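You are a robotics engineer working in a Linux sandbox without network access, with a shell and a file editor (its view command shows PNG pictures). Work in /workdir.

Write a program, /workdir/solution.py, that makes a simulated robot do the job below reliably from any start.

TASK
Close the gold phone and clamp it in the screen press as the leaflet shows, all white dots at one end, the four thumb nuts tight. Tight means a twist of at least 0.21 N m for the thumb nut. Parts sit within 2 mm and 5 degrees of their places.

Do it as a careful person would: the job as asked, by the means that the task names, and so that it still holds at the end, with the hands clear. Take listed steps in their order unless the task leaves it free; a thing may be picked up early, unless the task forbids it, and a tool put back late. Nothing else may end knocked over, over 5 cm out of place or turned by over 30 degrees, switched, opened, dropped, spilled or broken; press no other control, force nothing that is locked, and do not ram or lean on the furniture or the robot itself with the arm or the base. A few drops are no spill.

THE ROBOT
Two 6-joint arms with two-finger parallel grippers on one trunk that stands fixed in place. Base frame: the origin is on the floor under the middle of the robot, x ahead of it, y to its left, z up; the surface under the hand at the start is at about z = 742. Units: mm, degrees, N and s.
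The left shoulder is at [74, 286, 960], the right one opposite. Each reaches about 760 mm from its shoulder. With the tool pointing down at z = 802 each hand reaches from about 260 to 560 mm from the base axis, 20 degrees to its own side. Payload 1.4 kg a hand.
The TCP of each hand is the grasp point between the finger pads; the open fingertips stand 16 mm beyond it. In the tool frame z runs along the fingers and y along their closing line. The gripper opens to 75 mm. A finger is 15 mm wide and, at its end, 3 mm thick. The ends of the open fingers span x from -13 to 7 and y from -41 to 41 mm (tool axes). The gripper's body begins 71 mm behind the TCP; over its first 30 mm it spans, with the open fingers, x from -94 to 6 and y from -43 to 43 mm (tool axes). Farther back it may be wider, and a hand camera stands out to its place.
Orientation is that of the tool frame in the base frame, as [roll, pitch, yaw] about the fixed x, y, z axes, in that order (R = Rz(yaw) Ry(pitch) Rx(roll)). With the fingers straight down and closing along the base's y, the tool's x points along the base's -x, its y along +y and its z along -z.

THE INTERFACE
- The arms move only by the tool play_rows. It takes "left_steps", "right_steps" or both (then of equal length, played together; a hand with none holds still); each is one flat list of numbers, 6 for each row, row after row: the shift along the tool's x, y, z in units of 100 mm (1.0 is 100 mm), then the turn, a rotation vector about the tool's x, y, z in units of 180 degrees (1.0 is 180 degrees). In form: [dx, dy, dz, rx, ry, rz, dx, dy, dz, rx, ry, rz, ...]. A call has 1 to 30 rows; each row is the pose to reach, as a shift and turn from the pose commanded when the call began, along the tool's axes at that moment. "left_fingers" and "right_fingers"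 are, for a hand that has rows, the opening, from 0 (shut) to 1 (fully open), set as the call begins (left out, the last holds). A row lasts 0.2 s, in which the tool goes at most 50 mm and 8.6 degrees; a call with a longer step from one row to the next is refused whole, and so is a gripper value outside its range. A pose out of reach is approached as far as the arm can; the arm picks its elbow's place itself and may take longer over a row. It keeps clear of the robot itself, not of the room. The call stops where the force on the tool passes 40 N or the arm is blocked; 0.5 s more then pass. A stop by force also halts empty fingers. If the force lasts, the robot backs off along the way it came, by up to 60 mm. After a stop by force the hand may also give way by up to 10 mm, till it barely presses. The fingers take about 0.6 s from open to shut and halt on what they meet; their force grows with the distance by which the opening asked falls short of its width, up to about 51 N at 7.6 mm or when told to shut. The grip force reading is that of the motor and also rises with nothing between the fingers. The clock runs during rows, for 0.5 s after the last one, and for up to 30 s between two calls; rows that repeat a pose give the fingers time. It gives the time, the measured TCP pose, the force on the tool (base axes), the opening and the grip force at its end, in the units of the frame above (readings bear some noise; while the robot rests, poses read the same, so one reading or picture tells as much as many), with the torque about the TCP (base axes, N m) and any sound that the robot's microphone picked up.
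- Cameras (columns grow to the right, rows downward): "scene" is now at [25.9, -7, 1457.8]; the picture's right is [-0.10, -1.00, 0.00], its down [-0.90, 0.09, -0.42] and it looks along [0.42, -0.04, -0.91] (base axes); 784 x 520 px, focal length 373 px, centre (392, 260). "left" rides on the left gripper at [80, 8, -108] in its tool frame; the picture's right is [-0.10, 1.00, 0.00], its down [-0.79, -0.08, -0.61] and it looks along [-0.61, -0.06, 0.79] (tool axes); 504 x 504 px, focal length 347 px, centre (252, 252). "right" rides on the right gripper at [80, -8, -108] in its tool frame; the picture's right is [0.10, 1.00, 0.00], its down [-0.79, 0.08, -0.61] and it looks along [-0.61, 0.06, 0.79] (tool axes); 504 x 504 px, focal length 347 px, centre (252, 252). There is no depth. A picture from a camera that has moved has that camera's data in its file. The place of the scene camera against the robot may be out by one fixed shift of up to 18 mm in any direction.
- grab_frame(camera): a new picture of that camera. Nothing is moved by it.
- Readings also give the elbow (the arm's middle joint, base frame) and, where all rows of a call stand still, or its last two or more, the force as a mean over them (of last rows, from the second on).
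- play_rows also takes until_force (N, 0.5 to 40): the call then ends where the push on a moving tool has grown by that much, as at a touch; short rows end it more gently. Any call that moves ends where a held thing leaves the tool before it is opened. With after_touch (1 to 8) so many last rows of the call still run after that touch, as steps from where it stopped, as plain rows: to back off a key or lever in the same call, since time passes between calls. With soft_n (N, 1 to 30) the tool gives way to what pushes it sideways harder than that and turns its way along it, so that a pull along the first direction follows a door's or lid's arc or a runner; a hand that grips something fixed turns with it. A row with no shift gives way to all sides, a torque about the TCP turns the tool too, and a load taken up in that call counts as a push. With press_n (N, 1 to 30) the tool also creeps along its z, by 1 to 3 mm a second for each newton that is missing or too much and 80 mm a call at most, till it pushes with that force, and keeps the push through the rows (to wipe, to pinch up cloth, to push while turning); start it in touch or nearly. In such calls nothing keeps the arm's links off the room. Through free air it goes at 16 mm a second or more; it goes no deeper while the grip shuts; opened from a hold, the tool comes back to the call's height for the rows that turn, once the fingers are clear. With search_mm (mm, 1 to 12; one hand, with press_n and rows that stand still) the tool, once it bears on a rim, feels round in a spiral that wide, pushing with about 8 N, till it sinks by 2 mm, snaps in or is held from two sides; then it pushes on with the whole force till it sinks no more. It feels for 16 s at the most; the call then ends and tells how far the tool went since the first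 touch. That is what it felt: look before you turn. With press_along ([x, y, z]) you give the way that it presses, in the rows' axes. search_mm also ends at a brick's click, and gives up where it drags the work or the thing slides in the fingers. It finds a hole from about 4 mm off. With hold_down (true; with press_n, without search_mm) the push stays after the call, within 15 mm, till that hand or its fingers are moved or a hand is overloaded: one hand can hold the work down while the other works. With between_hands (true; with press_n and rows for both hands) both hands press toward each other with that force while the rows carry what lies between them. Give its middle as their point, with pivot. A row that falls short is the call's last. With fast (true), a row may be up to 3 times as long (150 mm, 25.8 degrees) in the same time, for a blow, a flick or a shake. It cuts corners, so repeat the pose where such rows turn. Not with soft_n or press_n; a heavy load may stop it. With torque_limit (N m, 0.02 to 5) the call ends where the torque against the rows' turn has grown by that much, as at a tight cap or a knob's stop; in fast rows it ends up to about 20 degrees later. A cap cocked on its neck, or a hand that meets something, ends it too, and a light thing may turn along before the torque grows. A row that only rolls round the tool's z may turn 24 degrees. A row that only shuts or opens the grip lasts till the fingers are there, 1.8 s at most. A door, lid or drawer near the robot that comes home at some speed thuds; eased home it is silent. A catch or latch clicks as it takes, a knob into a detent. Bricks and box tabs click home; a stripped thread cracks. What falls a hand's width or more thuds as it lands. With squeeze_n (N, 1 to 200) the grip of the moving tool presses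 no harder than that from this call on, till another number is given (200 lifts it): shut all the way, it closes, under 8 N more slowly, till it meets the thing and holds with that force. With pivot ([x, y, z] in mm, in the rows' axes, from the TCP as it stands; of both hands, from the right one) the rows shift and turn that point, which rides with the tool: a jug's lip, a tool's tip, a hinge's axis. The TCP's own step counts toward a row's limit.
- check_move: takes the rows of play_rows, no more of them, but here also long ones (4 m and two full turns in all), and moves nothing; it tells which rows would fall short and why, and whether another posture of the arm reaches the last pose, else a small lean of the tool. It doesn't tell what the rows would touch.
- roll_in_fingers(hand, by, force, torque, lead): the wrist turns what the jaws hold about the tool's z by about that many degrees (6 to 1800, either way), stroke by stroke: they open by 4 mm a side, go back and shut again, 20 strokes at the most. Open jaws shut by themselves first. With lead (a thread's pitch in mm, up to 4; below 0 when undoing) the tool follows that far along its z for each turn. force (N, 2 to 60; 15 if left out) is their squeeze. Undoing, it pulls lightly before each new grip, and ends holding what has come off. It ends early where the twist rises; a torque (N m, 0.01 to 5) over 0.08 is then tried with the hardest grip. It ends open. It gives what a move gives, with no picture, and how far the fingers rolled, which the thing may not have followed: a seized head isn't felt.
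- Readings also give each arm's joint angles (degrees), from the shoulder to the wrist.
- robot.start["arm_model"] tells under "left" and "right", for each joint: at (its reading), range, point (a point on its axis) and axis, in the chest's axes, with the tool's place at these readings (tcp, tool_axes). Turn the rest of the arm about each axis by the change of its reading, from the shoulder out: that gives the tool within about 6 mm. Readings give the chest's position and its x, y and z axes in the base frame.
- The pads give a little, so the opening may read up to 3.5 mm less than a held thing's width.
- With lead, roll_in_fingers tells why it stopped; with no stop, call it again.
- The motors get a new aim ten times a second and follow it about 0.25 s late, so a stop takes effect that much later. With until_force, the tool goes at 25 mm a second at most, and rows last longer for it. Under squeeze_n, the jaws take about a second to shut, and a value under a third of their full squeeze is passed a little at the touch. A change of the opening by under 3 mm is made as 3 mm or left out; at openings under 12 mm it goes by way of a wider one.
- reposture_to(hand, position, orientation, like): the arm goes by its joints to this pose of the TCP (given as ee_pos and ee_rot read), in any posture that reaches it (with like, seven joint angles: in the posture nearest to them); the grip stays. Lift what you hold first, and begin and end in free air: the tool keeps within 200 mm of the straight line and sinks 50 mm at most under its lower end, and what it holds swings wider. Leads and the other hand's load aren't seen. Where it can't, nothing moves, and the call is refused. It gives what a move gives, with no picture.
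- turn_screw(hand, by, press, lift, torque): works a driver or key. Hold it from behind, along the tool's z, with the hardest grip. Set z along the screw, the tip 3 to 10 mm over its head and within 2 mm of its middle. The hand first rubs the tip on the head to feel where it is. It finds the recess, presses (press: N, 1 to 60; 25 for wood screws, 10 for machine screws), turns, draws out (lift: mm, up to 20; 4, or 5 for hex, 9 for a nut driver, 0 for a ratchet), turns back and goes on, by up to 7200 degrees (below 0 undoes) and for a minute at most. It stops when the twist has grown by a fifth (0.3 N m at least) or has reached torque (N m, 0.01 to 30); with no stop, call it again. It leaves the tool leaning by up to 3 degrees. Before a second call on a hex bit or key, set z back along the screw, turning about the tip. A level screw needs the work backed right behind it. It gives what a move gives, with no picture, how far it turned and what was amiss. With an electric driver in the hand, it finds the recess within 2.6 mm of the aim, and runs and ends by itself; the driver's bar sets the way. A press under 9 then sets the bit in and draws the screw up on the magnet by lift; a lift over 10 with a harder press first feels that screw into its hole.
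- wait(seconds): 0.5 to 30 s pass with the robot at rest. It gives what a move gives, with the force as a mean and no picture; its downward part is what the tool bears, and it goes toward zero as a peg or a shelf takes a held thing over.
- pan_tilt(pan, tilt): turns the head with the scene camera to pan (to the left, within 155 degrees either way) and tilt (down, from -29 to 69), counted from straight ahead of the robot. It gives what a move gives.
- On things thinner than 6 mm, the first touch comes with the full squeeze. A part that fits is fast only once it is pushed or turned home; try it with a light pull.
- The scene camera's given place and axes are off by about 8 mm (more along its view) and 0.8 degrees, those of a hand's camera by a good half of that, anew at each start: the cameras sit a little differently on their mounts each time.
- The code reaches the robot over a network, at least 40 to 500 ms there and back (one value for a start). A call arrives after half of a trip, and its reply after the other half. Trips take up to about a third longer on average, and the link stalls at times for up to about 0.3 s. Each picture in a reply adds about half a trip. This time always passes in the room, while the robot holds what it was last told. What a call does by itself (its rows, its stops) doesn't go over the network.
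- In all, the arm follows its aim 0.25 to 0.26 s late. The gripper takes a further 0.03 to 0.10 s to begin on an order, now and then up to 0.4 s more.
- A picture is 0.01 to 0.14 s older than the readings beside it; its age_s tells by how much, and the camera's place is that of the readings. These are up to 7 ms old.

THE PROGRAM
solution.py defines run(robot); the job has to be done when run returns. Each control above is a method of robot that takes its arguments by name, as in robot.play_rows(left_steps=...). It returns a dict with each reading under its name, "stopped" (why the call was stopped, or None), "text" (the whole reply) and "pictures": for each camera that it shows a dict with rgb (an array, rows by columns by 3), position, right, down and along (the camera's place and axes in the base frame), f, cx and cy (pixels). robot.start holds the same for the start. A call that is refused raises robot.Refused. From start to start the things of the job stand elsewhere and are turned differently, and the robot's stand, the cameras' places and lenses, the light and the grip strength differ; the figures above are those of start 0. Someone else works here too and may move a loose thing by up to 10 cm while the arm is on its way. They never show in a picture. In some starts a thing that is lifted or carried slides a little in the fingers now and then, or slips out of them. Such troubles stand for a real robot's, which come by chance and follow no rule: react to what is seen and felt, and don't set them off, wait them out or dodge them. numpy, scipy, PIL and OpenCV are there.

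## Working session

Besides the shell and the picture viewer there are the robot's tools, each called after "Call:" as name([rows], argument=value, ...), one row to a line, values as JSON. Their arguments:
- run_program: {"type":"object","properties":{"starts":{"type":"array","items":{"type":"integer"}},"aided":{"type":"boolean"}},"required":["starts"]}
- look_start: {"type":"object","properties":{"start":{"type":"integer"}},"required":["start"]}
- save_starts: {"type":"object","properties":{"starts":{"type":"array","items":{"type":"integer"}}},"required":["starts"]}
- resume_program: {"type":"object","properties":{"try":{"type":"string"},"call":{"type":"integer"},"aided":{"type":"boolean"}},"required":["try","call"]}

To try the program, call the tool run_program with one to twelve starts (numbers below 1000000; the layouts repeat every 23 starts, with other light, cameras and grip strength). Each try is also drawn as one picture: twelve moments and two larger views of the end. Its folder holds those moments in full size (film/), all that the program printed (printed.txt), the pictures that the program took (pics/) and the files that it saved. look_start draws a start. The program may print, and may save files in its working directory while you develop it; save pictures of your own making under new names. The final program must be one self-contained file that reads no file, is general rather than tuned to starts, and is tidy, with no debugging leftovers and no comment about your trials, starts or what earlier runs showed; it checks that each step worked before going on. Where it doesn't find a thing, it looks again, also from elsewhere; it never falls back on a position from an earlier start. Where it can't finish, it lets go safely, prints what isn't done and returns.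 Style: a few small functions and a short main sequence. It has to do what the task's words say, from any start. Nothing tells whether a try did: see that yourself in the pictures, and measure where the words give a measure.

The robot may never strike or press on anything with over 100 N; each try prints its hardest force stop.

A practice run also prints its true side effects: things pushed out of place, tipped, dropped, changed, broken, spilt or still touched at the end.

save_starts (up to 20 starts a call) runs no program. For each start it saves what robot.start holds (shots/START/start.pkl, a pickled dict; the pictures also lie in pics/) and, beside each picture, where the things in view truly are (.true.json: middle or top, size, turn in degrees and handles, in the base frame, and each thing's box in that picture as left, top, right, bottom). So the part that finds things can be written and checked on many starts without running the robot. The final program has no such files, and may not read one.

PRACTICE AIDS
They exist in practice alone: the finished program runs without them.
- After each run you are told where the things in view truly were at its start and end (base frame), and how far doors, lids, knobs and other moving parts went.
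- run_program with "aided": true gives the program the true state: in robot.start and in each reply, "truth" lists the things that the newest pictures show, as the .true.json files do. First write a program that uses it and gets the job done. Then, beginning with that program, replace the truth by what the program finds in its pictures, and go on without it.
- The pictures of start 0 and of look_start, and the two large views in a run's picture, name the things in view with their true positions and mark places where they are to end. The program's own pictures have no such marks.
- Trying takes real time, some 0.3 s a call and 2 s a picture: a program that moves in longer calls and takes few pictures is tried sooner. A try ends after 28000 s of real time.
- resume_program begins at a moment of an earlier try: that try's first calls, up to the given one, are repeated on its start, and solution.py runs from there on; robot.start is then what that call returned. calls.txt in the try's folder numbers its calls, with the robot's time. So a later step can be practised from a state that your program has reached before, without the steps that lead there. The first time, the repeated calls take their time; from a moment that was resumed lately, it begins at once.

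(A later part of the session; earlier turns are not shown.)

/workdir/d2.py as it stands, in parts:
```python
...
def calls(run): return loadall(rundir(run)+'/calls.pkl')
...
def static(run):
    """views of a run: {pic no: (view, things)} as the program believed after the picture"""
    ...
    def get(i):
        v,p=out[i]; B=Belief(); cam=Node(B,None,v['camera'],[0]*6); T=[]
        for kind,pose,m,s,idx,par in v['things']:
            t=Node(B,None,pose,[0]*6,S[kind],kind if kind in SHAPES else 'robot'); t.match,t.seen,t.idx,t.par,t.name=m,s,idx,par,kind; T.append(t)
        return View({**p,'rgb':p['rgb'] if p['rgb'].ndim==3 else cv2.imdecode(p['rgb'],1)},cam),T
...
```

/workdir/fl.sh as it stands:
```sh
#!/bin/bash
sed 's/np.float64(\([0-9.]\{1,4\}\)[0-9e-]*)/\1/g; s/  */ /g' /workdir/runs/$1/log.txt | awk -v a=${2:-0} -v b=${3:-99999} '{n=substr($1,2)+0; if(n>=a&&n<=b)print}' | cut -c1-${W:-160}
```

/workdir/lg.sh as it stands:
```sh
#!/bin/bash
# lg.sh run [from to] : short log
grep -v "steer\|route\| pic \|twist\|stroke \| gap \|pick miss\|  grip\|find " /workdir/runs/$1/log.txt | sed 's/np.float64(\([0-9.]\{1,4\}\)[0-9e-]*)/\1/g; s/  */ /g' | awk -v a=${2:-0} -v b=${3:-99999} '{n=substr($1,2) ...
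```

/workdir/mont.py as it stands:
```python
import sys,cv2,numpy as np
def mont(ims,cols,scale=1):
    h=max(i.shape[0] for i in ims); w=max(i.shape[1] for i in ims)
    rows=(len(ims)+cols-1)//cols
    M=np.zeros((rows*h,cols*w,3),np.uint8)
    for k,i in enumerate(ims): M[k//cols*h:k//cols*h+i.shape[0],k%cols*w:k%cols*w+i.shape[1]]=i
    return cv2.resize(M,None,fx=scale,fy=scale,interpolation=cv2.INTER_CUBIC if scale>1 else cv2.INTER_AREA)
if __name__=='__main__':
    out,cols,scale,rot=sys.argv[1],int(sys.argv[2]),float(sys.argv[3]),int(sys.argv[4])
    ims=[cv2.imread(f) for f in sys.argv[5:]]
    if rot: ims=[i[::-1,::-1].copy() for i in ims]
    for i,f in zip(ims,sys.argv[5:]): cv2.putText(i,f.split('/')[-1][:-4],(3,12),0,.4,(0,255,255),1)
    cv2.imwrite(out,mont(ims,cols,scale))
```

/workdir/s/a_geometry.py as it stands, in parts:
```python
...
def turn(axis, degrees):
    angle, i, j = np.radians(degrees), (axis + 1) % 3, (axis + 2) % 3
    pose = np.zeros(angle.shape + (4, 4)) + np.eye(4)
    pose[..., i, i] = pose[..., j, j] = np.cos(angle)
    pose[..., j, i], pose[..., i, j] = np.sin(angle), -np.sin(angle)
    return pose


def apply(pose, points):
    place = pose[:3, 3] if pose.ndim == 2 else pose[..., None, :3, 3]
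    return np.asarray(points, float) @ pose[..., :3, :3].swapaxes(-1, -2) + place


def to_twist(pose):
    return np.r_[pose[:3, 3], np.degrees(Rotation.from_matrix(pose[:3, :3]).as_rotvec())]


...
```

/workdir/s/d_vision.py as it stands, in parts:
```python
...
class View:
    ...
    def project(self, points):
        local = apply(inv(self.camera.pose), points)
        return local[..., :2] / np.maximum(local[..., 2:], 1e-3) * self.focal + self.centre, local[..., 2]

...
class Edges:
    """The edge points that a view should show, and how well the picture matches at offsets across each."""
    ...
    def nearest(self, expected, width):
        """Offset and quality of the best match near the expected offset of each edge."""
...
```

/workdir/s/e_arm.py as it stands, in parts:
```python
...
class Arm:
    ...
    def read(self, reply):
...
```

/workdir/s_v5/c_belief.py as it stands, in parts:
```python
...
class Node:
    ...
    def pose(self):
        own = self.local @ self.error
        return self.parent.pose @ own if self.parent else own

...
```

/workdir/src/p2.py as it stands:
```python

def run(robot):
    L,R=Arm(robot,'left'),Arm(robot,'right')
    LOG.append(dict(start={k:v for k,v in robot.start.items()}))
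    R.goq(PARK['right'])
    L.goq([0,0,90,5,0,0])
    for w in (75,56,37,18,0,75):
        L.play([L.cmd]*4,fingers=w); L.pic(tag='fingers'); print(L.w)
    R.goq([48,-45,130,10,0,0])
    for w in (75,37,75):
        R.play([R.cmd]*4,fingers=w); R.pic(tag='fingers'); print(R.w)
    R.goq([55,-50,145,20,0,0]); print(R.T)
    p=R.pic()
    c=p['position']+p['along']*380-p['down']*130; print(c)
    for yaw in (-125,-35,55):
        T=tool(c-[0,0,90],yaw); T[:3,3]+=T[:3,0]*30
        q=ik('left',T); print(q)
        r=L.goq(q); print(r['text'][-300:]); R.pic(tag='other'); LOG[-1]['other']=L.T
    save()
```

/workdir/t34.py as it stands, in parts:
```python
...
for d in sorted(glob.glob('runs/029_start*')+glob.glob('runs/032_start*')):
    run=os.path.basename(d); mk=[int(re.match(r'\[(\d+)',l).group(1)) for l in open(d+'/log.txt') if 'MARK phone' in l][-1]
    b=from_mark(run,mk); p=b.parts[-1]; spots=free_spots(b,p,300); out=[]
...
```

```bash
cd /workdir && cat > t35.py <<'E'
from d2 import *
for run in sys.argv[1:]:
    last={}
    for nm,kw,r,n in calls(run):
        T=[t for t in r.get('truth') or [] if 'tablet' not in t['name']]
        P=[t for t in T if 'plate' in t['name']]
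        for t in T: last[t['name']+str(round(t['centre'][2]/8))*('pad' in t['name'])]=t
        if any('nut' in t['name'] and t['centre'][2]>790 for t in T): break
    print(run)
    for k,t in last.items():
        if t['centre'][2]>757 and 'nut' not in k and 'leaf' not in k: print('  ',{a:b for a,b in t.items() if a not in('box','handles','size')})
E
python3 t35.py 038_start60 038_start61 | cut -c1-220; W=150 ./lg.sh 038_start60 250 345
```

```text
038_start60
   {'name': 'screen press base', 'centre': [479.0, 247.0, 770.0], 'yaw': -44.0, 'tilt': 0, 'foot_top_z': [742.0, 797.0]}
   {'name': 'open gold phone', 'centre': [479.0, 247.0, 766.0], 'yaw': -44.0, 'tilt': 0, 'foot_top_z': [763.0, 770.0]}
   {'name': 'small logic board', 'centre': [449.0, 272.0, 766.0], 'yaw': -44.0, 'tilt': 0, 'foot_top_z': [764.0, 768.0]}
   {'name': 'narrow silver battery', 'centre': [494.0, 233.0, 766.0], 'yaw': -44.0, 'tilt': 0, 'foot_top_z': [764.0, 768.0]}
   {'name': 'small phone screen', 'centre': [481.0, 245.0, 771.0], 'yaw': -44.0, 'tilt': 1, 'foot_top_z': [769.0, 773.0]}
   {'name': 'press plate', 'centre': [479.0, 247.0, 791.0], 'yaw': 136.0, 'tilt': 1, 'foot_top_z': [777.0, 806.0]}
   {'name': 'pressing pad', 'centre': [479.0, 247.0, 775.0], 'yaw': -44.0, 'tilt': 1, 'foot_top_z': [772.0, 778.0]}
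   {'name': 'pressing pad', 'centre': [476.0, 247.0, 800.0], 'yaw': -44.0, 'tilt': 1, 'foot_top_z': [797.0, 803.0]}
   {'name': 'pressing pad', 'centre': [479.0, 247.0, 764.0], 'yaw': -44.0, 'tilt': 1, 'foot_top_z': [760.0, 768.0]}
   {'name': 'pressing pad', 'centre': [480.0, 247.0, 760.0], 'yaw': -44.0, 'tilt': 0, 'foot_top_z': [758.0, 763.0]}
   {'name': 'pressing pad', 'centre': [475.0, 245.0, 806.0], 'yaw': -44.0, 'tilt': 1, 'foot_top_z': [803.0, 809.0]}
   {'name': 'pressing pad', 'centre': [479.0, 245.0, 780.0], 'yaw': -44.0, 'tilt': 0, 'foot_top_z': [777.0, 783.0]}
038_start61
   {'name': 'screen press base', 'centre': [497.0, 195.0, 770.0], 'yaw': -51.0, 'tilt': 0, 'foot_top_z': [742.0, 797.0]}
   {'name': 'open gold phone', 'centre': [497.0, 194.0, 766.0], 'yaw': -51.0, 'tilt': 0, 'foot_top_z': [763.0, 770.0]}
   {'name': 'small logic board', 'centre': [471.0, 223.0, 766.0], 'yaw': -51.0, 'tilt': 0, 'foot_top_z': [764.0, 768.0]}
   {'name': 'narrow silver battery', 'centre': [510.0, 179.0, 766.0], 'yaw': -51.0, 'tilt': 0, 'foot_top_z': [764.0, 768.0]}
   {'name': 'small phone screen', 'centre': [497.0, 194.0, 770.0], 'yaw': -51.0, 'tilt': 0, 'foot_top_z': [769.0, 772.0]}
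   {'name': 'press plate', 'centre': [497.0, 195.0, 791.0], 'yaw': 129.0, 'tilt': 0, 'foot_top_z': [777.0, 805.0]}
   {'name': 'pressing pad', 'centre': [498.0, 195.0, 764.0], 'yaw': -51.0, 'tilt': 0, 'foot_top_z': [762.0, 767.0]}
   {'name': 'pressing pad', 'centre': [495.0, 194.0, 800.0], 'yaw': -51.0, 'tilt': 1, 'foot_top_z': [796.0, 803.0]}
   {'name': 'pressing pad', 'centre': [497.0, 195.0, 774.0], 'yaw': -51.0, 'tilt': 0, 'foot_top_z': [772.0, 777.0]}
   {'name': 'pressing pad', 'centre': [498.0, 195.0, 760.0], 'yaw': -51.0, 'tilt': 0, 'foot_top_z': [758.0, 763.0]}
   {'name': 'pressing pad', 'centre': [496.0, 192.0, 807.0], 'yaw': -52.0, 'tilt': 1, 'foot_top_z': [804.0, 810.0]}
   {'name': 'pressing pad', 'centre': [497.0, 193.0, 780.0], 'yaw': -51.0, 'tilt': 0, 'foot_top_z': [777.0, 783.0]}
[251 450s] held [-0.58 0.09 0.16 -0.17 0.21 0. ] 0.94
[267 475s] misfit screen [-0.22 0.96 0.13 -0.32 0.15 0.05] 0.81
[276 486s] misfit screen [ 1.22 0.99 0.08 -0.53 0.04 0.01] 0.87
[291 505s] misfit screen [ 1.11 -0.25 0.34 -0.86 -0.09 -0.05] 0.89
[294 509s] misfit screen [ 1.02 -0.12 0.36 -0.38 -0.27 0.04] 0.94
[294 509s] MARK screen
[294 509s] plan pad left direct off 18 az 180 lean 8 0.13 0.03 0.82 [-30. 25. 121. 41. -2. 18.] [-13. 63. 41. 83. -4. 34.]
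[295 511s] vantage 0.38 300.00 -12.00 100.00 0.00
[304 526s] held [-0.3 0.09 0.27 0.02 -0.28 -0.17] 0.99
[307 532s] second look [0.61, 0.97] [0.36, 0.89]
[309 535s] swinging [-0.77 -1.54 2.12 -0.23 0.11 0.14]
[314 540s] misfit pad [-0.56 -0.08 1.85 0.26 -0.27 -0.02] 0.96
[317 544s] misfit pad [-0.55 -0.01 0.56 0.09 -0.3 0.08] 0.96
[317 544s] MARK pad
[317 544s] plan plate left direct off 0 az 90 lean 0 0.01 0.03 0.04 [ 7. 32. 103. 45. -0. 57.] [ -3. 47. 65. 67. 0. -45.]
[318 546s] vantage 0.05 320.00 0.00 100.00 0.00
[329 561s] held [-0.7 0.09 1.49 -0.06 -0.54 0.14] 0.99
[340 578s] misfit plate [-0. -0.47 1.03 0.15 -0.08 0.38] 0.93
[343 582s] misfit plate [ 0.15 -0.54 0.34 0.13 0.39 0.41] 0.91
[343 582s] MARK plate
[343 582s] plan nut left direct off -6 az 150 lean 24 0.33 0.06 0.55 [-27. 65. 40. 50. 3. 10.] [-8. 45. 67. 43. 2. 9.]
[344 584s] vantage 0.55 320.00 24.00 100.00 0.00
```

```bash
cd /workdir && cat > t36.py <<'E'
"""screen against phone, true and believed, after the screen step"""
from d2 import *
import glob,re,os
for d in sorted(sum([glob.glob('runs/%s_*'%a) for a in sys.argv[1:]],[])):
    run=os.path.basename(d)
    try: L=open(d+'/log.txt').read().splitlines()
    except: continue
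    ms=[l for l in L if 'misfit screen' in l]
    if not ms: continue
    n0=int(ms[-1][1:].split()[0]); S=P=None
    for nm,kw,r,n in calls(run):
        T=[t for t in r.get('truth') or [] if 'tablet' not in t['name']]
        S=next((t for t in T if 'screen' in t['name'] and 'press' not in t['name']),S); P=next((t for t in T if 'gold phone' in t['name']),P)
        if n>=n0: break
    if not S or not P: continue
    o=apply(turn(Z,-P['yaw']),np.subtract(S['centre'],P['centre']))
    pl=[l for l in L if 'plan screen' in l][-1].split()
    print(run,'true %.1f %.1f'%tuple(o[:2]),S['foot_top_z'],'t',S['tilt'],'bel',re.sub(' +',' ',ms[-1].split('screen')[1])[:22],len(ms),' '.join(pl[4:12]))
E
python3 t36.py 029 030 031 032 038
```

```text
029_start0 true 0.0 0.0 [769.0, 772.0] t 0 bel  [ 0.07 -0.32 -0.07 0. 2 left direct off -2 az 180 lean 8
029_start12 true 0.0 0.0 [769.0, 772.0] t 0 bel  [ 0.23 0.15 -0.13 0.1 3 left direct off -4 az 180 lean 16
029_start18 true 0.0 0.0 [769.0, 772.0] t 0 bel  [ 0.27 -0.33 0.07 0.2 2 left direct off 0 az -0 lean 0
029_start19 true 0.0 0.0 [769.0, 772.0] t 0 bel  [-0.33 0.4 -0.1 0.17  2 left direct off 0 az -0 lean 0
029_start21 true -0.7 -0.7 [769.0, 772.0] t 0 bel  [ 0.09 -0.24 -0.19 0. 2 left direct off -4 az 180 lean 16
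029_start22 true 0.0 0.0 [769.0, 772.0] t 0 bel  [-0.16 0.23 0.17 0.08 2 left direct off -4 az 180 lean 16
029_start3 true 0.0 0.0 [769.0, 772.0] t 0 bel  [ 0.42 0.15 -0.07 -0. 2 left direct off -18 az 180 lean 8
029_start5 true 0.0 0.0 [769.0, 772.0] t 0 bel  [-0.19 -0.45 0.13 -0. 2 left direct off 2 az -0 lean 8
029_start6 true 0.0 0.0 [769.0, 772.0] t 0 bel  [ 0.01 -0.27 -0.04 0. 2 left direct off -16 az -0 lean 0
029_start8 true 0.6 0.8 [769.0, 772.0] t 0 bel  [-0.36 0.24 -0.16 -0. 2 left direct off -0 az 180 lean 0
031_start25 true 0.0 0.0 [769.0, 772.0] t 0 bel  [-0.05 0.16 -0.06 0.4 2 left direct off 0 az -0 lean 0
031_start27 true 0.0 0.0 [769.0, 772.0] t 0 bel  [ 0.7 0.01 0.57 -0.17 5 left direct off -20 az 180 lean 16
031_start28 true 0.0 0.0 [769.0, 772.0] t 0 bel  [-0.29 0.32 -0.03 0.1 2 left direct off 0 az -0 lean 0
031_start29 true 0.0 0.0 [769.0, 772.0] t 0 bel  [-0.48 0.09 -0.21 -0. 2 left direct off -0 az 180 lean 0
031_start30 true 0.0 0.0 [769.0, 772.0] t 0 bel  [-0.01 -0.23 -0.22 -0 2 left direct off -2 az 180 lean 8
031_start34 true 0.0 0.0 [769.0, 772.0] t 0 bel  [ 0.08 0.24 0.01 0. 0 2 left direct off -2 az 180 lean 8
031_start36 true 0.0 0.0 [769.0, 772.0] t 0 bel  [-1.17 0.53 -0.39 -0. 4 left direct off -0 az 180 lean 0
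031_start43 true 0.0 0.0 [769.0, 772.0] t 0 bel  [ 0.61 -0.17 -0.03 0. 2 left direct off -4 az 180 lean 16
032_start44 true 0.0 0.0 [769.0, 772.0] t 0 bel  [-0.06 0.02 0.04 0.1  2 left direct off -4 az 180 lean 16
032_start45 true 0.0 0.0 [769.0, 772.0] t 0 bel  [ 0.13 0.48 -0.04 -0. 3 left direct off -4 az 180 lean 16
032_start46 true 0.0 0.0 [769.0, 772.0] t 0 bel  [-0.01 0.29 0.01 -0.0 2 left direct off -2 az 180 lean 8
032_start48 true -0.5 -0.9 [769.0, 772.0] t 0 bel  [ 0.41 -0.33 -0.18 0. 3 left direct off 0 az -0 lean 0
032_start49 true 0.0 0.0 [769.0, 772.0] t 0 bel  [ 0.16 0.08 -0.05 0.2 2 left direct off -18 az 180 lean 8
032_start50 true 1.0 0.0 [769.0, 772.0] t 0 bel  [ 0.27 -0.26 -0.36 -0 2 left direct off -4 az 180 lean 16
032_start51 true -0.7 -0.7 [769.0, 772.0] t 0 bel  [ 0.44 0.07 -0.22 0.0 3 left direct off 0 az -0 lean 0
032_start53 true 0.0 0.0 [769.0, 772.0] t 0 bel  [-0.33 -0.28 -0.39 -0 2 left direct off -2 az 180 lean 8
032_start54 true 0.8 -0.6 [769.0, 772.0] t 0 bel  [ 0.22 0.24 -0.29 0.1 2 left direct off -0 az 180 lean 0
032_start55 true 0.0 0.0 [769.0, 772.0] t 0 bel  [ 0.02 -0.03 0.1 -0.2 2 left direct off -4 az 180 lean 16
038_start56 true 0.0 0.0 [769.0, 772.0] t 0 bel  [ 0.27 -0.26 -0.17 0. 2 left direct off 0 az -0 lean 0
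038_start57 true 0.7 0.7 [769.0, 772.0] t 0 bel  [-0.33 0.39 0.11 -0.0 2 left direct off -2 az 180 lean 8
038_start58 true 0.0 0.0 [769.0, 772.0] t 0 bel  [-0.17 0.42 -0.16 0.0 2 left direct off -4 az 180 lean 16
038_start60 true 2.1 -0.7 [769.0, 773.0] t 0 bel  [ 1.02 -0.12 0.36 -0. 4 left direct off -16 az 180 lean 0
038_start61 true 0.0 0.0 [769.0, 772.0] t 0 bel  [ 0.08 0.04 -0.17 -0. 3 left direct off -2 az 180 lean 8
038_start62 true 0.0 0.0 [769.0, 772.0] t 0 bel  [-0.17 -0.08 -0.27 0. 2 left direct off -2 az 180 lean 8
038_start63 true 0.0 0.0 [769.0, 772.0] t 0 bel  [-0.04 0.14 -0.23 0.1 4 left direct off -2 az 180 lean 8
038_start64 true 0.0 0.0 [769.0, 772.0] t 0 bel  [ 0.75 0.08 -0.11 0.2 3 left direct off 32 az -0 lean 0
038_start66 true 0.0 0.0 [769.0, 772.0] t 0 bel  [ 0.13 -0.02 -0.14 -0 2 left direct off -4 az 180 lean 16
038_start71 true 0.0 0.0 [769.0, 772.0] t 0 bel  [-0.17 0.24 0.12 0.33 2 left direct off -2 az -0 lean 8
```

```bash
cd /workdir && W=200 ./fl.sh 038_start60 252 296 | grep "pic \|misfit"; cat zoom.py | head -40
```

```text
[254 458s] pic 64 robot:0.93/38 robot:0.96/36 base:0.96/182 scree:0.96/85 phone:0.64/64 board:0.94/17
[256 460s] pic 65 robot:0.85/39 robot:0.95/38 base:0.94/175 pad:0.42/19 scree:0.88/82 phone:0.81/33
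[267 475s] pic 66 robot:0.84/39 robot:0.96/38 base:0.94/177 pad:0.69/19 scree:0.81/87 phone:0.67/45
[267 475s] misfit screen [-0.22 0.96 0.13 -0.32 0.15 0.05] 0.81
[271 480s] pic 67 robot:0.87/39 robot:0.95/38 base:0.95/179 pad:0.70/20 scree:0.91/83 phone:0.77/28
[276 486s] pic 68 robot:0.85/39 robot:0.96/38 base:0.95/170 pad:0.72/20 scree:0.87/87 phone:0.86/46
[276 486s] misfit screen [ 1.22 0.99 0.08 -0.53 0.04 0.01] 0.87
[281 492s] pic 69 robot:0.87/39 robot:0.95/38 base:0.95/183 pad:0.77/18 scree:0.88/76 phone:0.62/19
[291 505s] pic 70 robot:0.84/39 robot:0.95/38 base:0.94/170 pad:0.73/20 scree:0.89/84 phone:0.85/29
[291 505s] misfit screen [ 1.11 -0.25 0.34 -0.86 -0.09 -0.05] 0.89
[294 509s] pic 71 robot:0.96/50 robot:0.78/49 base:0.96/226 pad:0.94/20 scree:0.94/106 phone:0.83/29
[294 509s] misfit screen [ 1.02 -0.12 0.36 -0.38 -0.27 0.04] 0.94
"""zoom.py kind size cols run:pic ... : raw + overlay close-ups round a part"""
from d2 import *
kind,size,cols=sys.argv[1],int(sys.argv[2]),int(sys.argv[3]); ims=[]; G={}
for a in sys.argv[4:]:
    run,i=a.split(':'); G.setdefault(run,None); G[run]=G[run] or static(run); v,T=G[run](int(i))
    t=max([t for t in T if t.name==kind],key=lambda t:t.seen)
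    p=v.project(apply(t.pose,np.vstack([s.corners for s in t.shape.solids])))[0]; c=(p.min(0)+p.max(0))/2; r=np.ptp(p,axis=0).max()/2+12; s=size/(2*r)
    M=np.array([[s,0,size/2-s*c[0]],[0,s,size/2-s*c[1]]])
    im=cv2.warpAffine(v.rgb[:,:,::-1].astype(np.uint8),M,(size,size),flags=cv2.INTER_CUBIC); im=(255*(im/max(100,np.percentile(im,99.5))).clip(0,1)**.7).astype(np.uint8)
    E=Edges(v,T,[t],1,3)
    if len(E.owner):
        off,q=E.nearest(np.zeros(len(E.owner)),1)
        for pp,o,qq in zip(E.pixels@M[:,:2].T+M[:,2],off,q): cv2.circle(im,(int(round(pp[0])),int(round(pp[1]))),1,(0,255,0) if abs(o)<1.3 and qq>.5 else (255,0,255),-1)
    cv2.putText(im,a+' %.2f'%t.match,(4,16),0,.5,(0,255,255),1); ims.append(im)
cv2.imwrite('/workdir/pics/m.png',mont(ims,cols))
```

```bash
cd /workdir && python3 zoom.py screen 600 2 038_start60:65 038_start60:71 2>&1 | tail -3; W=200 ./fl.sh 038_start60 256 292 | grep steer | cut -c1-70
```

```text
[256 460s] steer [-0.34 0.07 -1.91 0.22 -0.25 -0.07]
[257 462s] steer [-2.62 0.64 -0.27 0.31 0.24 -0.07]
[258 464s] steer [ 0.57 0.17 0.76 0.28 -0.47 -0.07]
[259 465s] steer [ 0.89 -0.14 0.35 0.21 -0.54 0.23]
[260 467s] steer [-0.81 0.25 0.09 0.23 -0.11 0.13]
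[261 468s] steer [-0.01 -0.34 0.07 0.29 -0.33 0.13]
[261 468s] steer [-0.01 -0.34 -2.6 0.29 -0.33 0.13]
[262 469s] steer [-0.71 1.22 -1.19 0.36 -0.26 0.23]
[263 471s] steer [-0.31 -0.74 -0.29 -0.07 -0.38 -0.17]
[264 472s] steer [-0.41 0.05 -0.09 0.15 -0.32 -0.07]
[264 472s] steer [-0.41 0.04 -1.23 0.15 -0.32 -0.07]
[265 474s] steer [-0.61 0.14 -1.03 0.15 -0.32 -0.07]
[266 475s] steer [-0.31 0.04 -0.93 0.15 -0.32 -0.07]
[267 475s] steer [-0.57 -0.87 4.83 0.13 -0.32 -0.05]
[268 477s] steer [-0.19 -0.66 3.52 0.19 -0.54 0.05]
[269 478s] steer [ 1.9 -0.55 3.29 0.11 -0.89 0.05]
[270 480s] steer [-0.69 -0.26 1.05 0.35 -0.12 0.05]
[271 480s] steer [-0.19 -0.57 -0.51 0.41 -0.13 -0.02]
[272 482s] steer [-0.49 -0.08 -0.2 0.41 -0.13 -0.02]
[272 482s] steer [-0.49 -0.09 -2.87 0.41 -0.13 -0.02]
[273 483s] steer [-1.48 -0.68 -1.17 0.49 -0.06 -0.12]
[274 485s] steer [ 0.12 0.2 0. 0.4 -0.41 -0.02]
[274 485s] steer [ 0.12 0.2 -1.13 0.4 -0.41 -0.02]
[275 486s] steer [-0.58 -0.2 -0.63 0.4 -0.41 -0.02]
[276 486s] steer [-1.67 0.03 4.91 0.36 -0.39 -0.01]
[277 488s] steer [-1.68 0.44 3.32 0.36 -0.39 -0.01]
[278 489s] steer [-0.88 0.73 3.41 0.35 -0.53 0.09]
[279 491s] steer [ 4.09 -1.2 2.12 -0.05 -1.72 -0.03]
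[280 492s] steer [ 0.6 -0.13 -0.29 0.28 -0.6 -0.02]
[281 492s] steer [ 1.42 -0.83 -2.01 0.31 -0.59 0.02]
[282 494s] steer [-2.37 1.22 -0.45 0.7 0.17 0.12]
[283 496s] steer [-0.36 -0.55 0.21 0.54 -0.24 0.02]
[284 497s] steer [-0.17 0.16 0.19 0.89 -0.33 -0.08]
[284 497s] steer [-0.17 0.15 -2.47 0.89 -0.33 -0.08]
[285 498s] steer [-0.85 -0.35 -0.28 0.82 -0.4 -0.08]
[286 500s] steer [-0.06 0.24 -0.19 0.81 -0.54 0.02]
[286 500s] steer [-0.06 0.24 -1.32 0.81 -0.54 0.02]
[287 501s] steer [-0.66 -0.16 -1.12 0.75 -0.46 -0.08]
[288 503s] steer [-0.66 0.23 -1.01 0.75 -0.46 0.02]
[289 504s] steer [-0.86 0.13 -1.01 0.68 -0.39 0.02]
[290 505s] steer [-0.46 0.03 -0.82 0.67 -0.53 0.02]
```

View /workdir/pics/m.png

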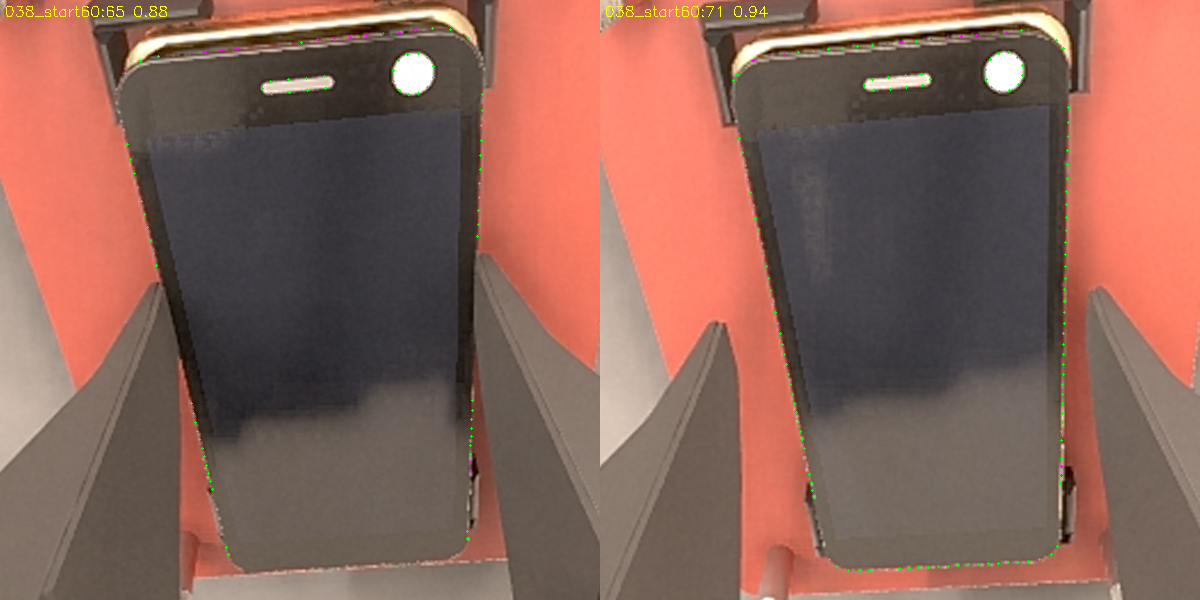

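```bash
cd /workdir && cat > t37.py <<'E'
from d2 import *
import re
ims=[]
for run in sys.argv[1:]:
    L=open('runs/%s/log.txt'%run).read().splitlines()
    k=max(i for i,l in enumerate(L) if 'misfit screen' in l); pic=int(re.search(r'pic (\d+)',[l for l in L[:k] if ' pic ' in l][-1]).group(1))
    G=static(run); out=[]
    for i in range(pic-9,pic+1):
        try: v,T=G(i)
        except Exception as e: continue
        B=[t for t in T if t.name=='base'][0]; P=[t for t in T if t.name=='phone'][0]
        out.append('%.1f'%(inv(B.pose)@P.pose)[0,3])
    S=[t for t in T if t.name=='screen'][0]
    print(run,pic,'phone x',*out,'screen',to_twist(inv(B.pose)@S.pose)[:3].round(2),'cam',apply(inv(B.pose),v.camera.pose[:3,3]).round())
    e=np.sign(apply(inv(P.pose),v.camera.pose[:3,3])[0])
    p=v.project(apply(P.pose,np.array([[e*62,30,6],[e*62,-30,6]])))[0]; c=p.mean(0); r=np.ptp(p[:,0])/2+10; s=600/(2*r)
    M=np.array([[s,0,300-s*c[0]],[0,s,90-s*c[1]]])
    im=cv2.warpAffine(v.rgb[:,:,::-1].astype(np.uint8),M,(600,200),flags=cv2.INTER_CUBIC); im=(255*(im/max(100,np.percentile(im,99.5))).clip(0,1)**.7).astype(np.uint8)
    for t,col in((P,(0,255,0)),(S,(255,255,0))):
        E=Edges(v,T,[t],1,3)
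        if len(E.owner):
            off,q=E.nearest(np.zeros(len(E.owner)),1)
            for pp,o,qq in zip(E.pixels@M[:,:2].T+M[:,2],off,q): cv2.circle(im,(int(round(pp[0])),int(round(pp[1]))),1,col if abs(o)<1.3 and qq>.5 else (255,0,255),-1)
    cv2.putText(im,run,(4,190),0,.5,(0,255,255),1); ims.append(im)
cv2.imwrite('/workdir/pics/m.png',mont(ims,2))
E
python3 t37.py 038_start60 031_start36 031_start27 038_start64 032_start49 029_start6 038_start56 038_start71 2>&1 | tail
```

```text
038_start60 71 phone x 0.2 0.2 0.2 1.0 1.4 1.5 1.4 1.5 1.4 1.4 screen [ 2.39  0.1  28.5 ] cam [-94.   8. 179.]
031_start36 74 phone x -0.5 -0.5 -0.3 -0.2 0.6 0.7 0.6 0.6 0.5 0.6 screen [-0.54  0.43 27.81] cam [-84.   8. 172.]
031_start27 86 phone x -0.3 -0.5 -0.7 -0.5 -0.8 -0.6 -0.8 -0.7 -0.8 -0.7 screen [-0.04  0.05 28.8 ] cam [-138.    7.  155.]
038_start64 79 phone x 0.5 0.5 0.4 0.4 0.5 0.1 -0.0 -0.5 -1.0 -1.1 screen [-0.34 -0.16 27.82] cam [108.  -1. 165.]
032_start49 68 phone x -0.1 -0.2 -0.2 -0.1 -0.1 -0.1 -0.2 -0.2 -0.1 -0.2 screen [-0.07  0.1  28.32] cam [-108.   10.  168.]
029_start6 73 phone x -0.3 -0.3 -0.4 -0.4 -0.2 -0.1 -0.8 screen [-0.76  0.23 27.96] cam [ 65.  -4. 181.]
038_start56 66 phone x 0.4 0.4 0.4 0.4 0.4 0.4 0.2 0.1 -0.2 -0.4 screen [-0.11  0.17 27.72] cam [ 80.  -4. 177.]
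038_start71 66 phone x -0.4 -0.4 -0.4 -0.4 -0.3 -0.3 -0.3 -0.3 -0.5 -0.5 screen [-0.73  0.62 28.27] cam [ 58.  -6. 184.]
```

View /workdir/pics/m.png

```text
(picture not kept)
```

```bash
cd /workdir && cat > t38.py <<'E'
"""does the phone truly move in the screen step; screen believed against the phone as believed before"""
from d2 import *
import glob,re,os
for d in sorted(sum([glob.glob('runs/%s_*'%a) for a in sys.argv[1:]],[])):
    run=os.path.basename(d)
    try: L=open(d+'/log.txt').read().splitlines()
    except: continue
    ks=[i for i,l in enumerate(L) if 'MARK screen' in l]; kb=[i for i,l in enumerate(L) if 'MARK battery' in l]
    if not ks or not kb: continue
    pic=lambda k:int(re.search(r'pic (\d+)',[l for l in L[:k] if ' pic ' in l][-1]).group(1))
    n0,n1=int(L[kb[-1]][1:].split()[0]),int(L[ks[-1]][1:].split()[0]); tr=[]
    for nm,kw,r,n in calls(run):
        T=[t for t in r.get('truth') or [] if 'gold phone' in t['name']]
        if T and n0<=n<=n1: tr.append(T[0]['centre'][:2])
    G=static(run); f=lambda T,n:[t for t in T if t.name==n][0].pose
    v,T=G(pic(kb[-1])); P0=inv(f(T,'base'))@f(T,'phone')
    v,T=G(pic(ks[-1])); S=inv(f(T,'base'))@f(T,'screen'); P1=inv(f(T,'base'))@f(T,'phone')
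    print(run,'moved',np.subtract(tr[-1],tr[0]),'old',to_twist(inv(P0)@S)[[0,1,2,5]].round(1),'new',to_twist(inv(P1)@S)[[0,1,2,5]].round(1),'cam',apply(inv(f(T,'base')),v.camera.pose[:3,3]).round()[0])
E
python3 t38.py 029 031 032 038 2>&1 | sed 's/  */ /g' | tail -40; cat s/c_belief.py
```

```text
029_start0 moved [0. 0.] old [ 0.4 -0.1 6.1 0. ] new [ 0.1 -0.3 6.2 -0.1] cam -91.0
029_start12 moved [0. 0.] old [0.2 0. 6.1 0.2] new [0.2 0.2 6.2 0.1] cam -120.0
029_start18 moved [0. 0.] old [-0.2 -0.3 6.3 -0.2] new [ 0.3 -0.3 6.4 -0.2] cam 81.0
029_start19 moved [0. 0.] old [-0.7 0.1 6.1 -0.2] new [-0.3 0.4 6.2 -0.1] cam 82.0
029_start21 moved [0. 0.] old [ 0.3 -0.5 6. 0. ] new [ 0.1 -0.2 6.1 0.2] cam -107.0
029_start22 moved [0. 0.] old [-0. 0. 6.3 0.2] new [-0.2 0.2 6.5 0.1] cam -114.0
029_start3 moved [0. 0.] old [ 0.4 -0.1 6.1 -0. ] new [ 0.4 0.2 6.2 -0.1] cam -118.0
029_start5 moved [0. 0.] old [-0.3 -0.2 6.4 0. ] new [-0.2 -0.5 6.4 0.1] cam 102.0
029_start6 moved [0. 0.] old [-0.5 -0.1 6.3 -0.2] new [ 0. -0.3 6.3 -0.2] cam 65.0
029_start8 moved [0. 0.] old [ 0.3 0.2 6. -0. ] new [-0.4 0.2 6.1 0.1] cam -81.0
031_start25 moved [0. 0.] old [-0.6 0.1 6.1 -0.1] new [-0. 0.2 6.2 -0.1] cam 76.0
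031_start27 moved [0. 0.] old [-0.1 -0. 6.8 -0.1] new [0.7 0. 6.9 0. ] cam -138.0
031_start28 moved [0. 0.] old [-0.7 0.4 6.3 -0. ] new [-0.3 0.3 6.3 -0. ] cam 81.0
031_start29 moved [0. 0.] old [ 0.1 -0.1 6.1 0. ] new [-0.5 0.1 6.1 0.3] cam -70.0
031_start30 moved [0. 0.] old [-0.2 -0.3 6. 0. ] new [-0. -0.2 6.1 0.1] cam -99.0
031_start34 moved [0. 0.] old [ 0.3 0.1 6.1 -0.2] new [ 0.1 0.2 6.3 -0.2] cam -95.0
031_start36 moved [0. 0.] old [-0. 0.5 5.8 0.2] new [-1.2 0.5 5.9 0.1] cam -84.0
031_start43 moved [ 0. -1.] old [ 0.8 -0.6 6.1 0.2] new [ 0.6 -0.2 6.3 0.1] cam -108.0
032_start44 moved [0. 0.] old [ 0.1 -0.2 6.3 0.1] new [-0.1 0. 6.3 0.2] cam -120.0
032_start45 moved [0. 0.] old [-0.1 0.6 6.1 -0. ] new [ 0.1 0.5 6.3 -0.3] cam -106.0
032_start46 moved [0. 0.] old [0.1 0.1 6.2 0.1] new [-0. 0.3 6.3 -0. ] cam -97.0
032_start48 moved [0. 0.] old [ 0. -0.2 6.1 -0.1] new [ 0.4 -0.3 6.1 0. ] cam 74.0
032_start49 moved [0. 0.] old [ 0. -0. 6.2 0.1] new [0.2 0.1 6.3 0. ] cam -108.0
032_start50 moved [-1. 0.] old [ 0.4 -0.1 5.9 0. ] new [ 0.3 -0.3 5.9 0.2] cam -117.0
032_start51 moved [0. 0.] old [-0.6 -0.4 6.1 -0. ] new [0.4 0.1 6.1 0.1] cam 83.0
032_start53 moved [0. 0.] old [-0.2 -0.2 5.8 0. ] new [-0.3 -0.3 5.9 0. ] cam -95.0
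032_start54 moved [0. 1.] old [ 0.2 0. 5.9 -0.1] new [ 0.2 0.2 6. -0.2] cam -84.0
032_start55 moved [0. 0.] old [-0.1 0.1 6.3 0.1] new [ 0. -0. 6.4 0.1] cam -116.0
038_start56 moved [0. 0.] old [-0.6 -0.1 6.1 -0.3] new [ 0.3 -0.3 6.1 -0.2] cam 80.0
038_start57 moved [0. 0.] old [-0.1 0.5 6.3 -0. ] new [-0.3 0.4 6.4 0. ] cam -96.0
038_start58 moved [0. 0.] old [-0.2 0.3 6.1 0. ] new [-0.2 0.4 6.1 -0.1] cam -118.0
038_start60 moved [0. 0.] old [ 2.6 -0.4 6.6 0.1] new [ 1. -0.1 6.7 0. ] cam -94.0
038_start61 moved [0. 0.] old [0.4 0. 6.1 0.2] new [0.1 0. 6.1 0.1] cam -97.0
038_start62 moved [0. 0.] old [-0.1 -0. 5.9 0.2] new [-0.2 -0.1 6. 0.2] cam -97.0
038_start63 moved [0. 0.] old [0.4 0.1 6. 0.1] new [-0. 0.1 6.1 0.2] cam -92.0
038_start64 moved [-1. 0.] old [-0.9 0.1 6. 0. ] new [0.7 0.1 6.2 0.2] cam 108.0
038_start66 moved [0. 0.] old [-0.2 0.1 6. -0.1] new [ 0.1 -0. 6.2 -0.2] cam -111.0
038_start71 moved [0. 0.] old [-0.4 0.2 6.4 0.1] new [-0.2 0.2 6.4 0.1] cam 58.0


# ---------------------------------------------------------------- belief

class Node:
    """A frame that hangs on a parent frame; `error` is what the pictures have taught about it."""

    def __init__(self, belief, parent, local, sigma, shape=None, kind="robot"):
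        self.belief, self.shape, self.kind = belief, shape, kind
        self.rows = slice(len(belief.cov), len(belief.cov) + 6)
        belief.nodes.append(self)
        belief.cov = np.pad(belief.cov, (0, 6))
        self.seen = self.match = self.wound = 0.0
        self.hang(parent, local, sigma)

    @property
    def pose(self):
        own = self.local @ self.error
        return self.parent.pose @ own if self.parent else own

    def rests_on(self, other):
        return bool(self.parent) and (self.parent is other or self.parent.rests_on(other))

    def hang(self, parent, local, sigma):
        self.parent, self.local, self.error = parent, local, np.eye(4)
        self.forget(1.0, sigma)

    def forget(self, share, sigma):
        """Lets a share of what was learnt fade back to zero, give or take `sigma`."""
        kept = np.sqrt(1 - share)
        self.error = from_twist(kept * to_twist(self.error))
        self.belief.cov[self.rows] *= kept
        self.belief.cov[:, self.rows] *= kept
        self.doubt(np.sqrt(share) * np.array(sigma))

    def doubt(self, sigma):
        self.belief.cov[self.rows, self.rows] += np.diag(np.square(sigma))

    def jacobian(self, frame):
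        """How all errors move this node, as a twist in `frame`."""
        result, back, node = np.zeros((6, len(self.belief.cov))), inv(frame), self
        while node:
            pose = back @ node.pose
            result[:, node.rows] = np.kron(np.eye(2), pose[:3, :3])
            result[:3, node.rows][:, 3:] = np.radians(np.cross(pose[:3, 3], pose[:3, :3].T).T)
            node = node.parent
        return result


class Belief:
    """All frames and the joint covariance of their errors."""

    def __init__(self):
        self.nodes, self.cov = [], np.zeros((0, 0))

    def save(self):
        return self.cov.copy(), [dict(vars(node)) for node in self.nodes]

    def restore(self, saved):
        self.cov = saved[0].copy()
        for node, state in zip(self.nodes, saved[1]):
            vars(node).update(state)

    def nudge(self, change):
        for node in self.nodes:
            node.error = node.error @ from_twist(change[node.rows])
```

```bash
cd /workdir && cat fin.py p2.py; python3 p2.py 038 2>&1 | tail -12; grep -n "MARK" runs/038_start63/log.txt | head -12 | tr '\n' ' '
```

```text
"""fin.py runs: last known true offsets (base frame) of the stacked parts"""
from d2 import *
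W={'board':BOARD_POCKET,'battery':BATTERY_POCKET}
for run in sorted(sum([glob.glob(f'runs/{r}_start*') for r in sys.argv[1:]],[])):
    last={}; B=None
    for nm,kw,r,n in calls(run[5:]):
        T=[t for t in r.get('truth') or [] if 'tablet' not in t['name']]
        B=next((t for t in T if 'press base' in t['name']),B)
        for t in T:
            k=t['name'].split()[-1]
            if B and k in('pad','phone','board','battery','screen','plate') and t['centre'][2]>758 and norm(np.subtract(t['centre'],B['centre'])[:2])<50:
                k+='2'*(k=='pad' and t['centre'][2]>768)
                d=apply(turn(Z,-B['yaw']),np.subtract(t['centre'],B['centre']))[:2]-W.get(k,(0,0))
                last[k]='%s %.1f/%d@%d'%(k[:4],norm(d),(t['yaw']-B['yaw']+90)%180-90,n)
    print(run[5:],' '.join(last.values()))
from d2 import *
import re
for run in sorted(sum([glob.glob(f'runs/{r}' if '_' in r else f'runs/{r}_start*') for r in sys.argv[1:]],[])):
    L=[re.sub(r'\s+',' ',l) for l in open(run+'/log.txt')]
    ms=[i for i,l in enumerate(L) if 'MARK screen' in l]
    if not ms: continue
    c0=int(L[ms[-1]][1:].split()[0])
    B=None; out=[]; last={}
    for nm,kw,r,n in calls(run[5:]):
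        T=[t for t in r.get('truth') or [] if 'tablet' not in t['name']]
        B=next((t for t in T if 'press base' in t['name']),B)
        if n<c0: continue
        for t in T:
            k=t['name'].split()[-1]
            if B and (k=='pad' and 768<t['centre'][2]<776 or k=='plate' and 780<t['centre'][2]<795) and norm(np.subtract(t['centre'],B['centre'])[:2])<9:
                s='%s%d,%d,z%d'%(k[1].upper(),*np.subtract(t['centre'],B['centre'])[:2],t['centre'][2]%10)
                if s!=last.get(k): out.append('%s@%d'%(s,n))
                last[k]=s
    print(run[5:],B['yaw'],' '.join(out[:22]))
    print('     ',' | '.join(re.sub(r' \d+s\] misfit','',l)[:30] for l in L[ms[-1]:] if 'misfit pad' in l or 'misfit plate' in l))
038_start61 -51.0 A0,0,z5@321 L1,0,z4@345 L0,0,z2@346 A0,0,z4@348 L0,0,z1@348 A-1,0,z4@396 L-1,0,z1@396 A-1,0,z5@416 A0,0,z5@528 L0,0,z1@528 A0,-1,z5@592 L0,-1,z1@603 A0,-2,z5@619 L1,-1,z1@624 A0,-2,z4@722
      [320 pad [-0.49 0.32 1.32 0.45 | [323 pad [-0.47 0.29 -0.15 0.1 | [347 plate [ 0.5 -0.14 1.51 0. | [350 plate [ 1.01 -0.17 0.33 0
038_start62 -43.0 A1,0,z5@259 L0,0,z2@282 A1,0,z4@284 L0,0,z1@284 A1,0,z5@352 A0,0,z5@579 L-1,0,z1@581 L0,0,z1@583 L-1,0,z1@587 A0,0,z4@643
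      [258 pad [ 0.6 -0.32 1.49 0.4  | [261 pad [ 0.72 -0.51 -0.01 0. | [283 plate [ 0.56 -0.54 1.21 0 | [286 plate [ 1.07 -0.68 -0.12 
038_start63 -43.0 A0,0,z5@359 L-1,0,z1@390 A0,0,z4@392 A0,0,z5@452 A-1,0,z5@545 A0,0,z5@654 L-1,1,z1@655 L-1,0,z1@664
      [351 pad [0.06 0.64 2.19 0.42  | [354 pad [0.01 0.69 2.07 0.01  | [358 pad [-0.2 -0.02 1.49 -0.2 | [361 pad [-0.25 -0.28 -0.04 -0 | [391 plate [ 0.61 0.1 0.52 -0. | [394 plate [ 0.89 0.1 -0.25 0.
038_start64 116.0 A1,-1,z5@378 L0,0,z3@401 L1,0,z4@422 A1,-1,z4@424 L1,0,z3@427 A1,-1,z5@429 L0,0,z4@435 L-1,0,z4@436 L0,0,z3@438 L0,0,z4@448 L-1,0,z4@449 L0,0,z4@450 A1,-1,z4@451 L0,1,z3@452 A1,-1,z5@456 L0,0,z3@501 A1,-1,z4@503 L0,0,z1@503 A1,-1,z5@551 L-1,0,z1@755 A0,-1,z5@758 A1,-1,z5@771
      [372 pad [ 1.15 -1.02 1.9 -0.7 | [377 pad [-0.09 0.05 1.96 -0.6 | [380 pad [-0.15 0.3 0.28 -0.37 | [407 plate [ 1.23 0.47 4.54 -0 | [428 plate [ 0.14 -0.48 4.72 - | [441 plate [-0.14 0.41 4.66 -0 | [454 plate [-0.17 0.32 4.61 -0 | [502 plate [-0.47 0.01 1.13 0. | [505 plate [-0.75 -0.1 0.14 0.
038_start66 -46.0 A-2,1,z5@343 A1,0,z5@344 A-1,0,z5@345 A0,0,z5@346 L0,-1,z1@390 A0,0,z4@392 L0,0,z1@393 A1,0,z4@479 L1,-1,z1@479 A1,0,z5@534 L1,0,z1@860 A0,1,z5@877 A1,1,z5@884 A0,1,z5@889 A1,1,z5@892 A0,1,z5@912 L0,0,z1@914 A0,0,z5@940 A0,0,z4@1015
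      [347 pad [-0.09 0.39 0.62 0.19 | [350 pad [-0.02 0.44 -0.52 0.1 | [378 plate [-1.75 -0.4 20.13 0 | [391 plate [-0.46 -0.14 0.68 - | [394 plate [-0.07 -0.17 -0.12 
038_start71 -150.0 A-1,-1,z5@293 A3,-1,z5@294 A2,0,z5@295 A1,0,z5@296 L0,0,z3@321 A1,0,z4@323 L0,0,z1@323 A0,0,z4@324 A0,0,z5@369 L-1,0,z1@566 A0,0,z4@677
      [299 pad [ 0.02 -0.24 0.46 0.4 | [302 pad [-0.39 -0.41 -0.44 0. | [322 plate [-0.31 -0.25 1.85 0 | [325 plate [-0.78 0.35 0.74 -0
55:[28 62s] MARK calibrated 91:[57 101s] MARK pad 148:[109 177s] MARK phone 187:[141 220s] MARK board 264:[207 321s] MARK battery 285:[223 356s] MARK pushed 297:[228 369s] MARK trouble 320:[247 414s] MARK pushed 420:[330 531s] MARK screen 468:[361 568s] MARK pad 506:[394 612s] MARK plate 544:[426 655s] MARK nut 
```

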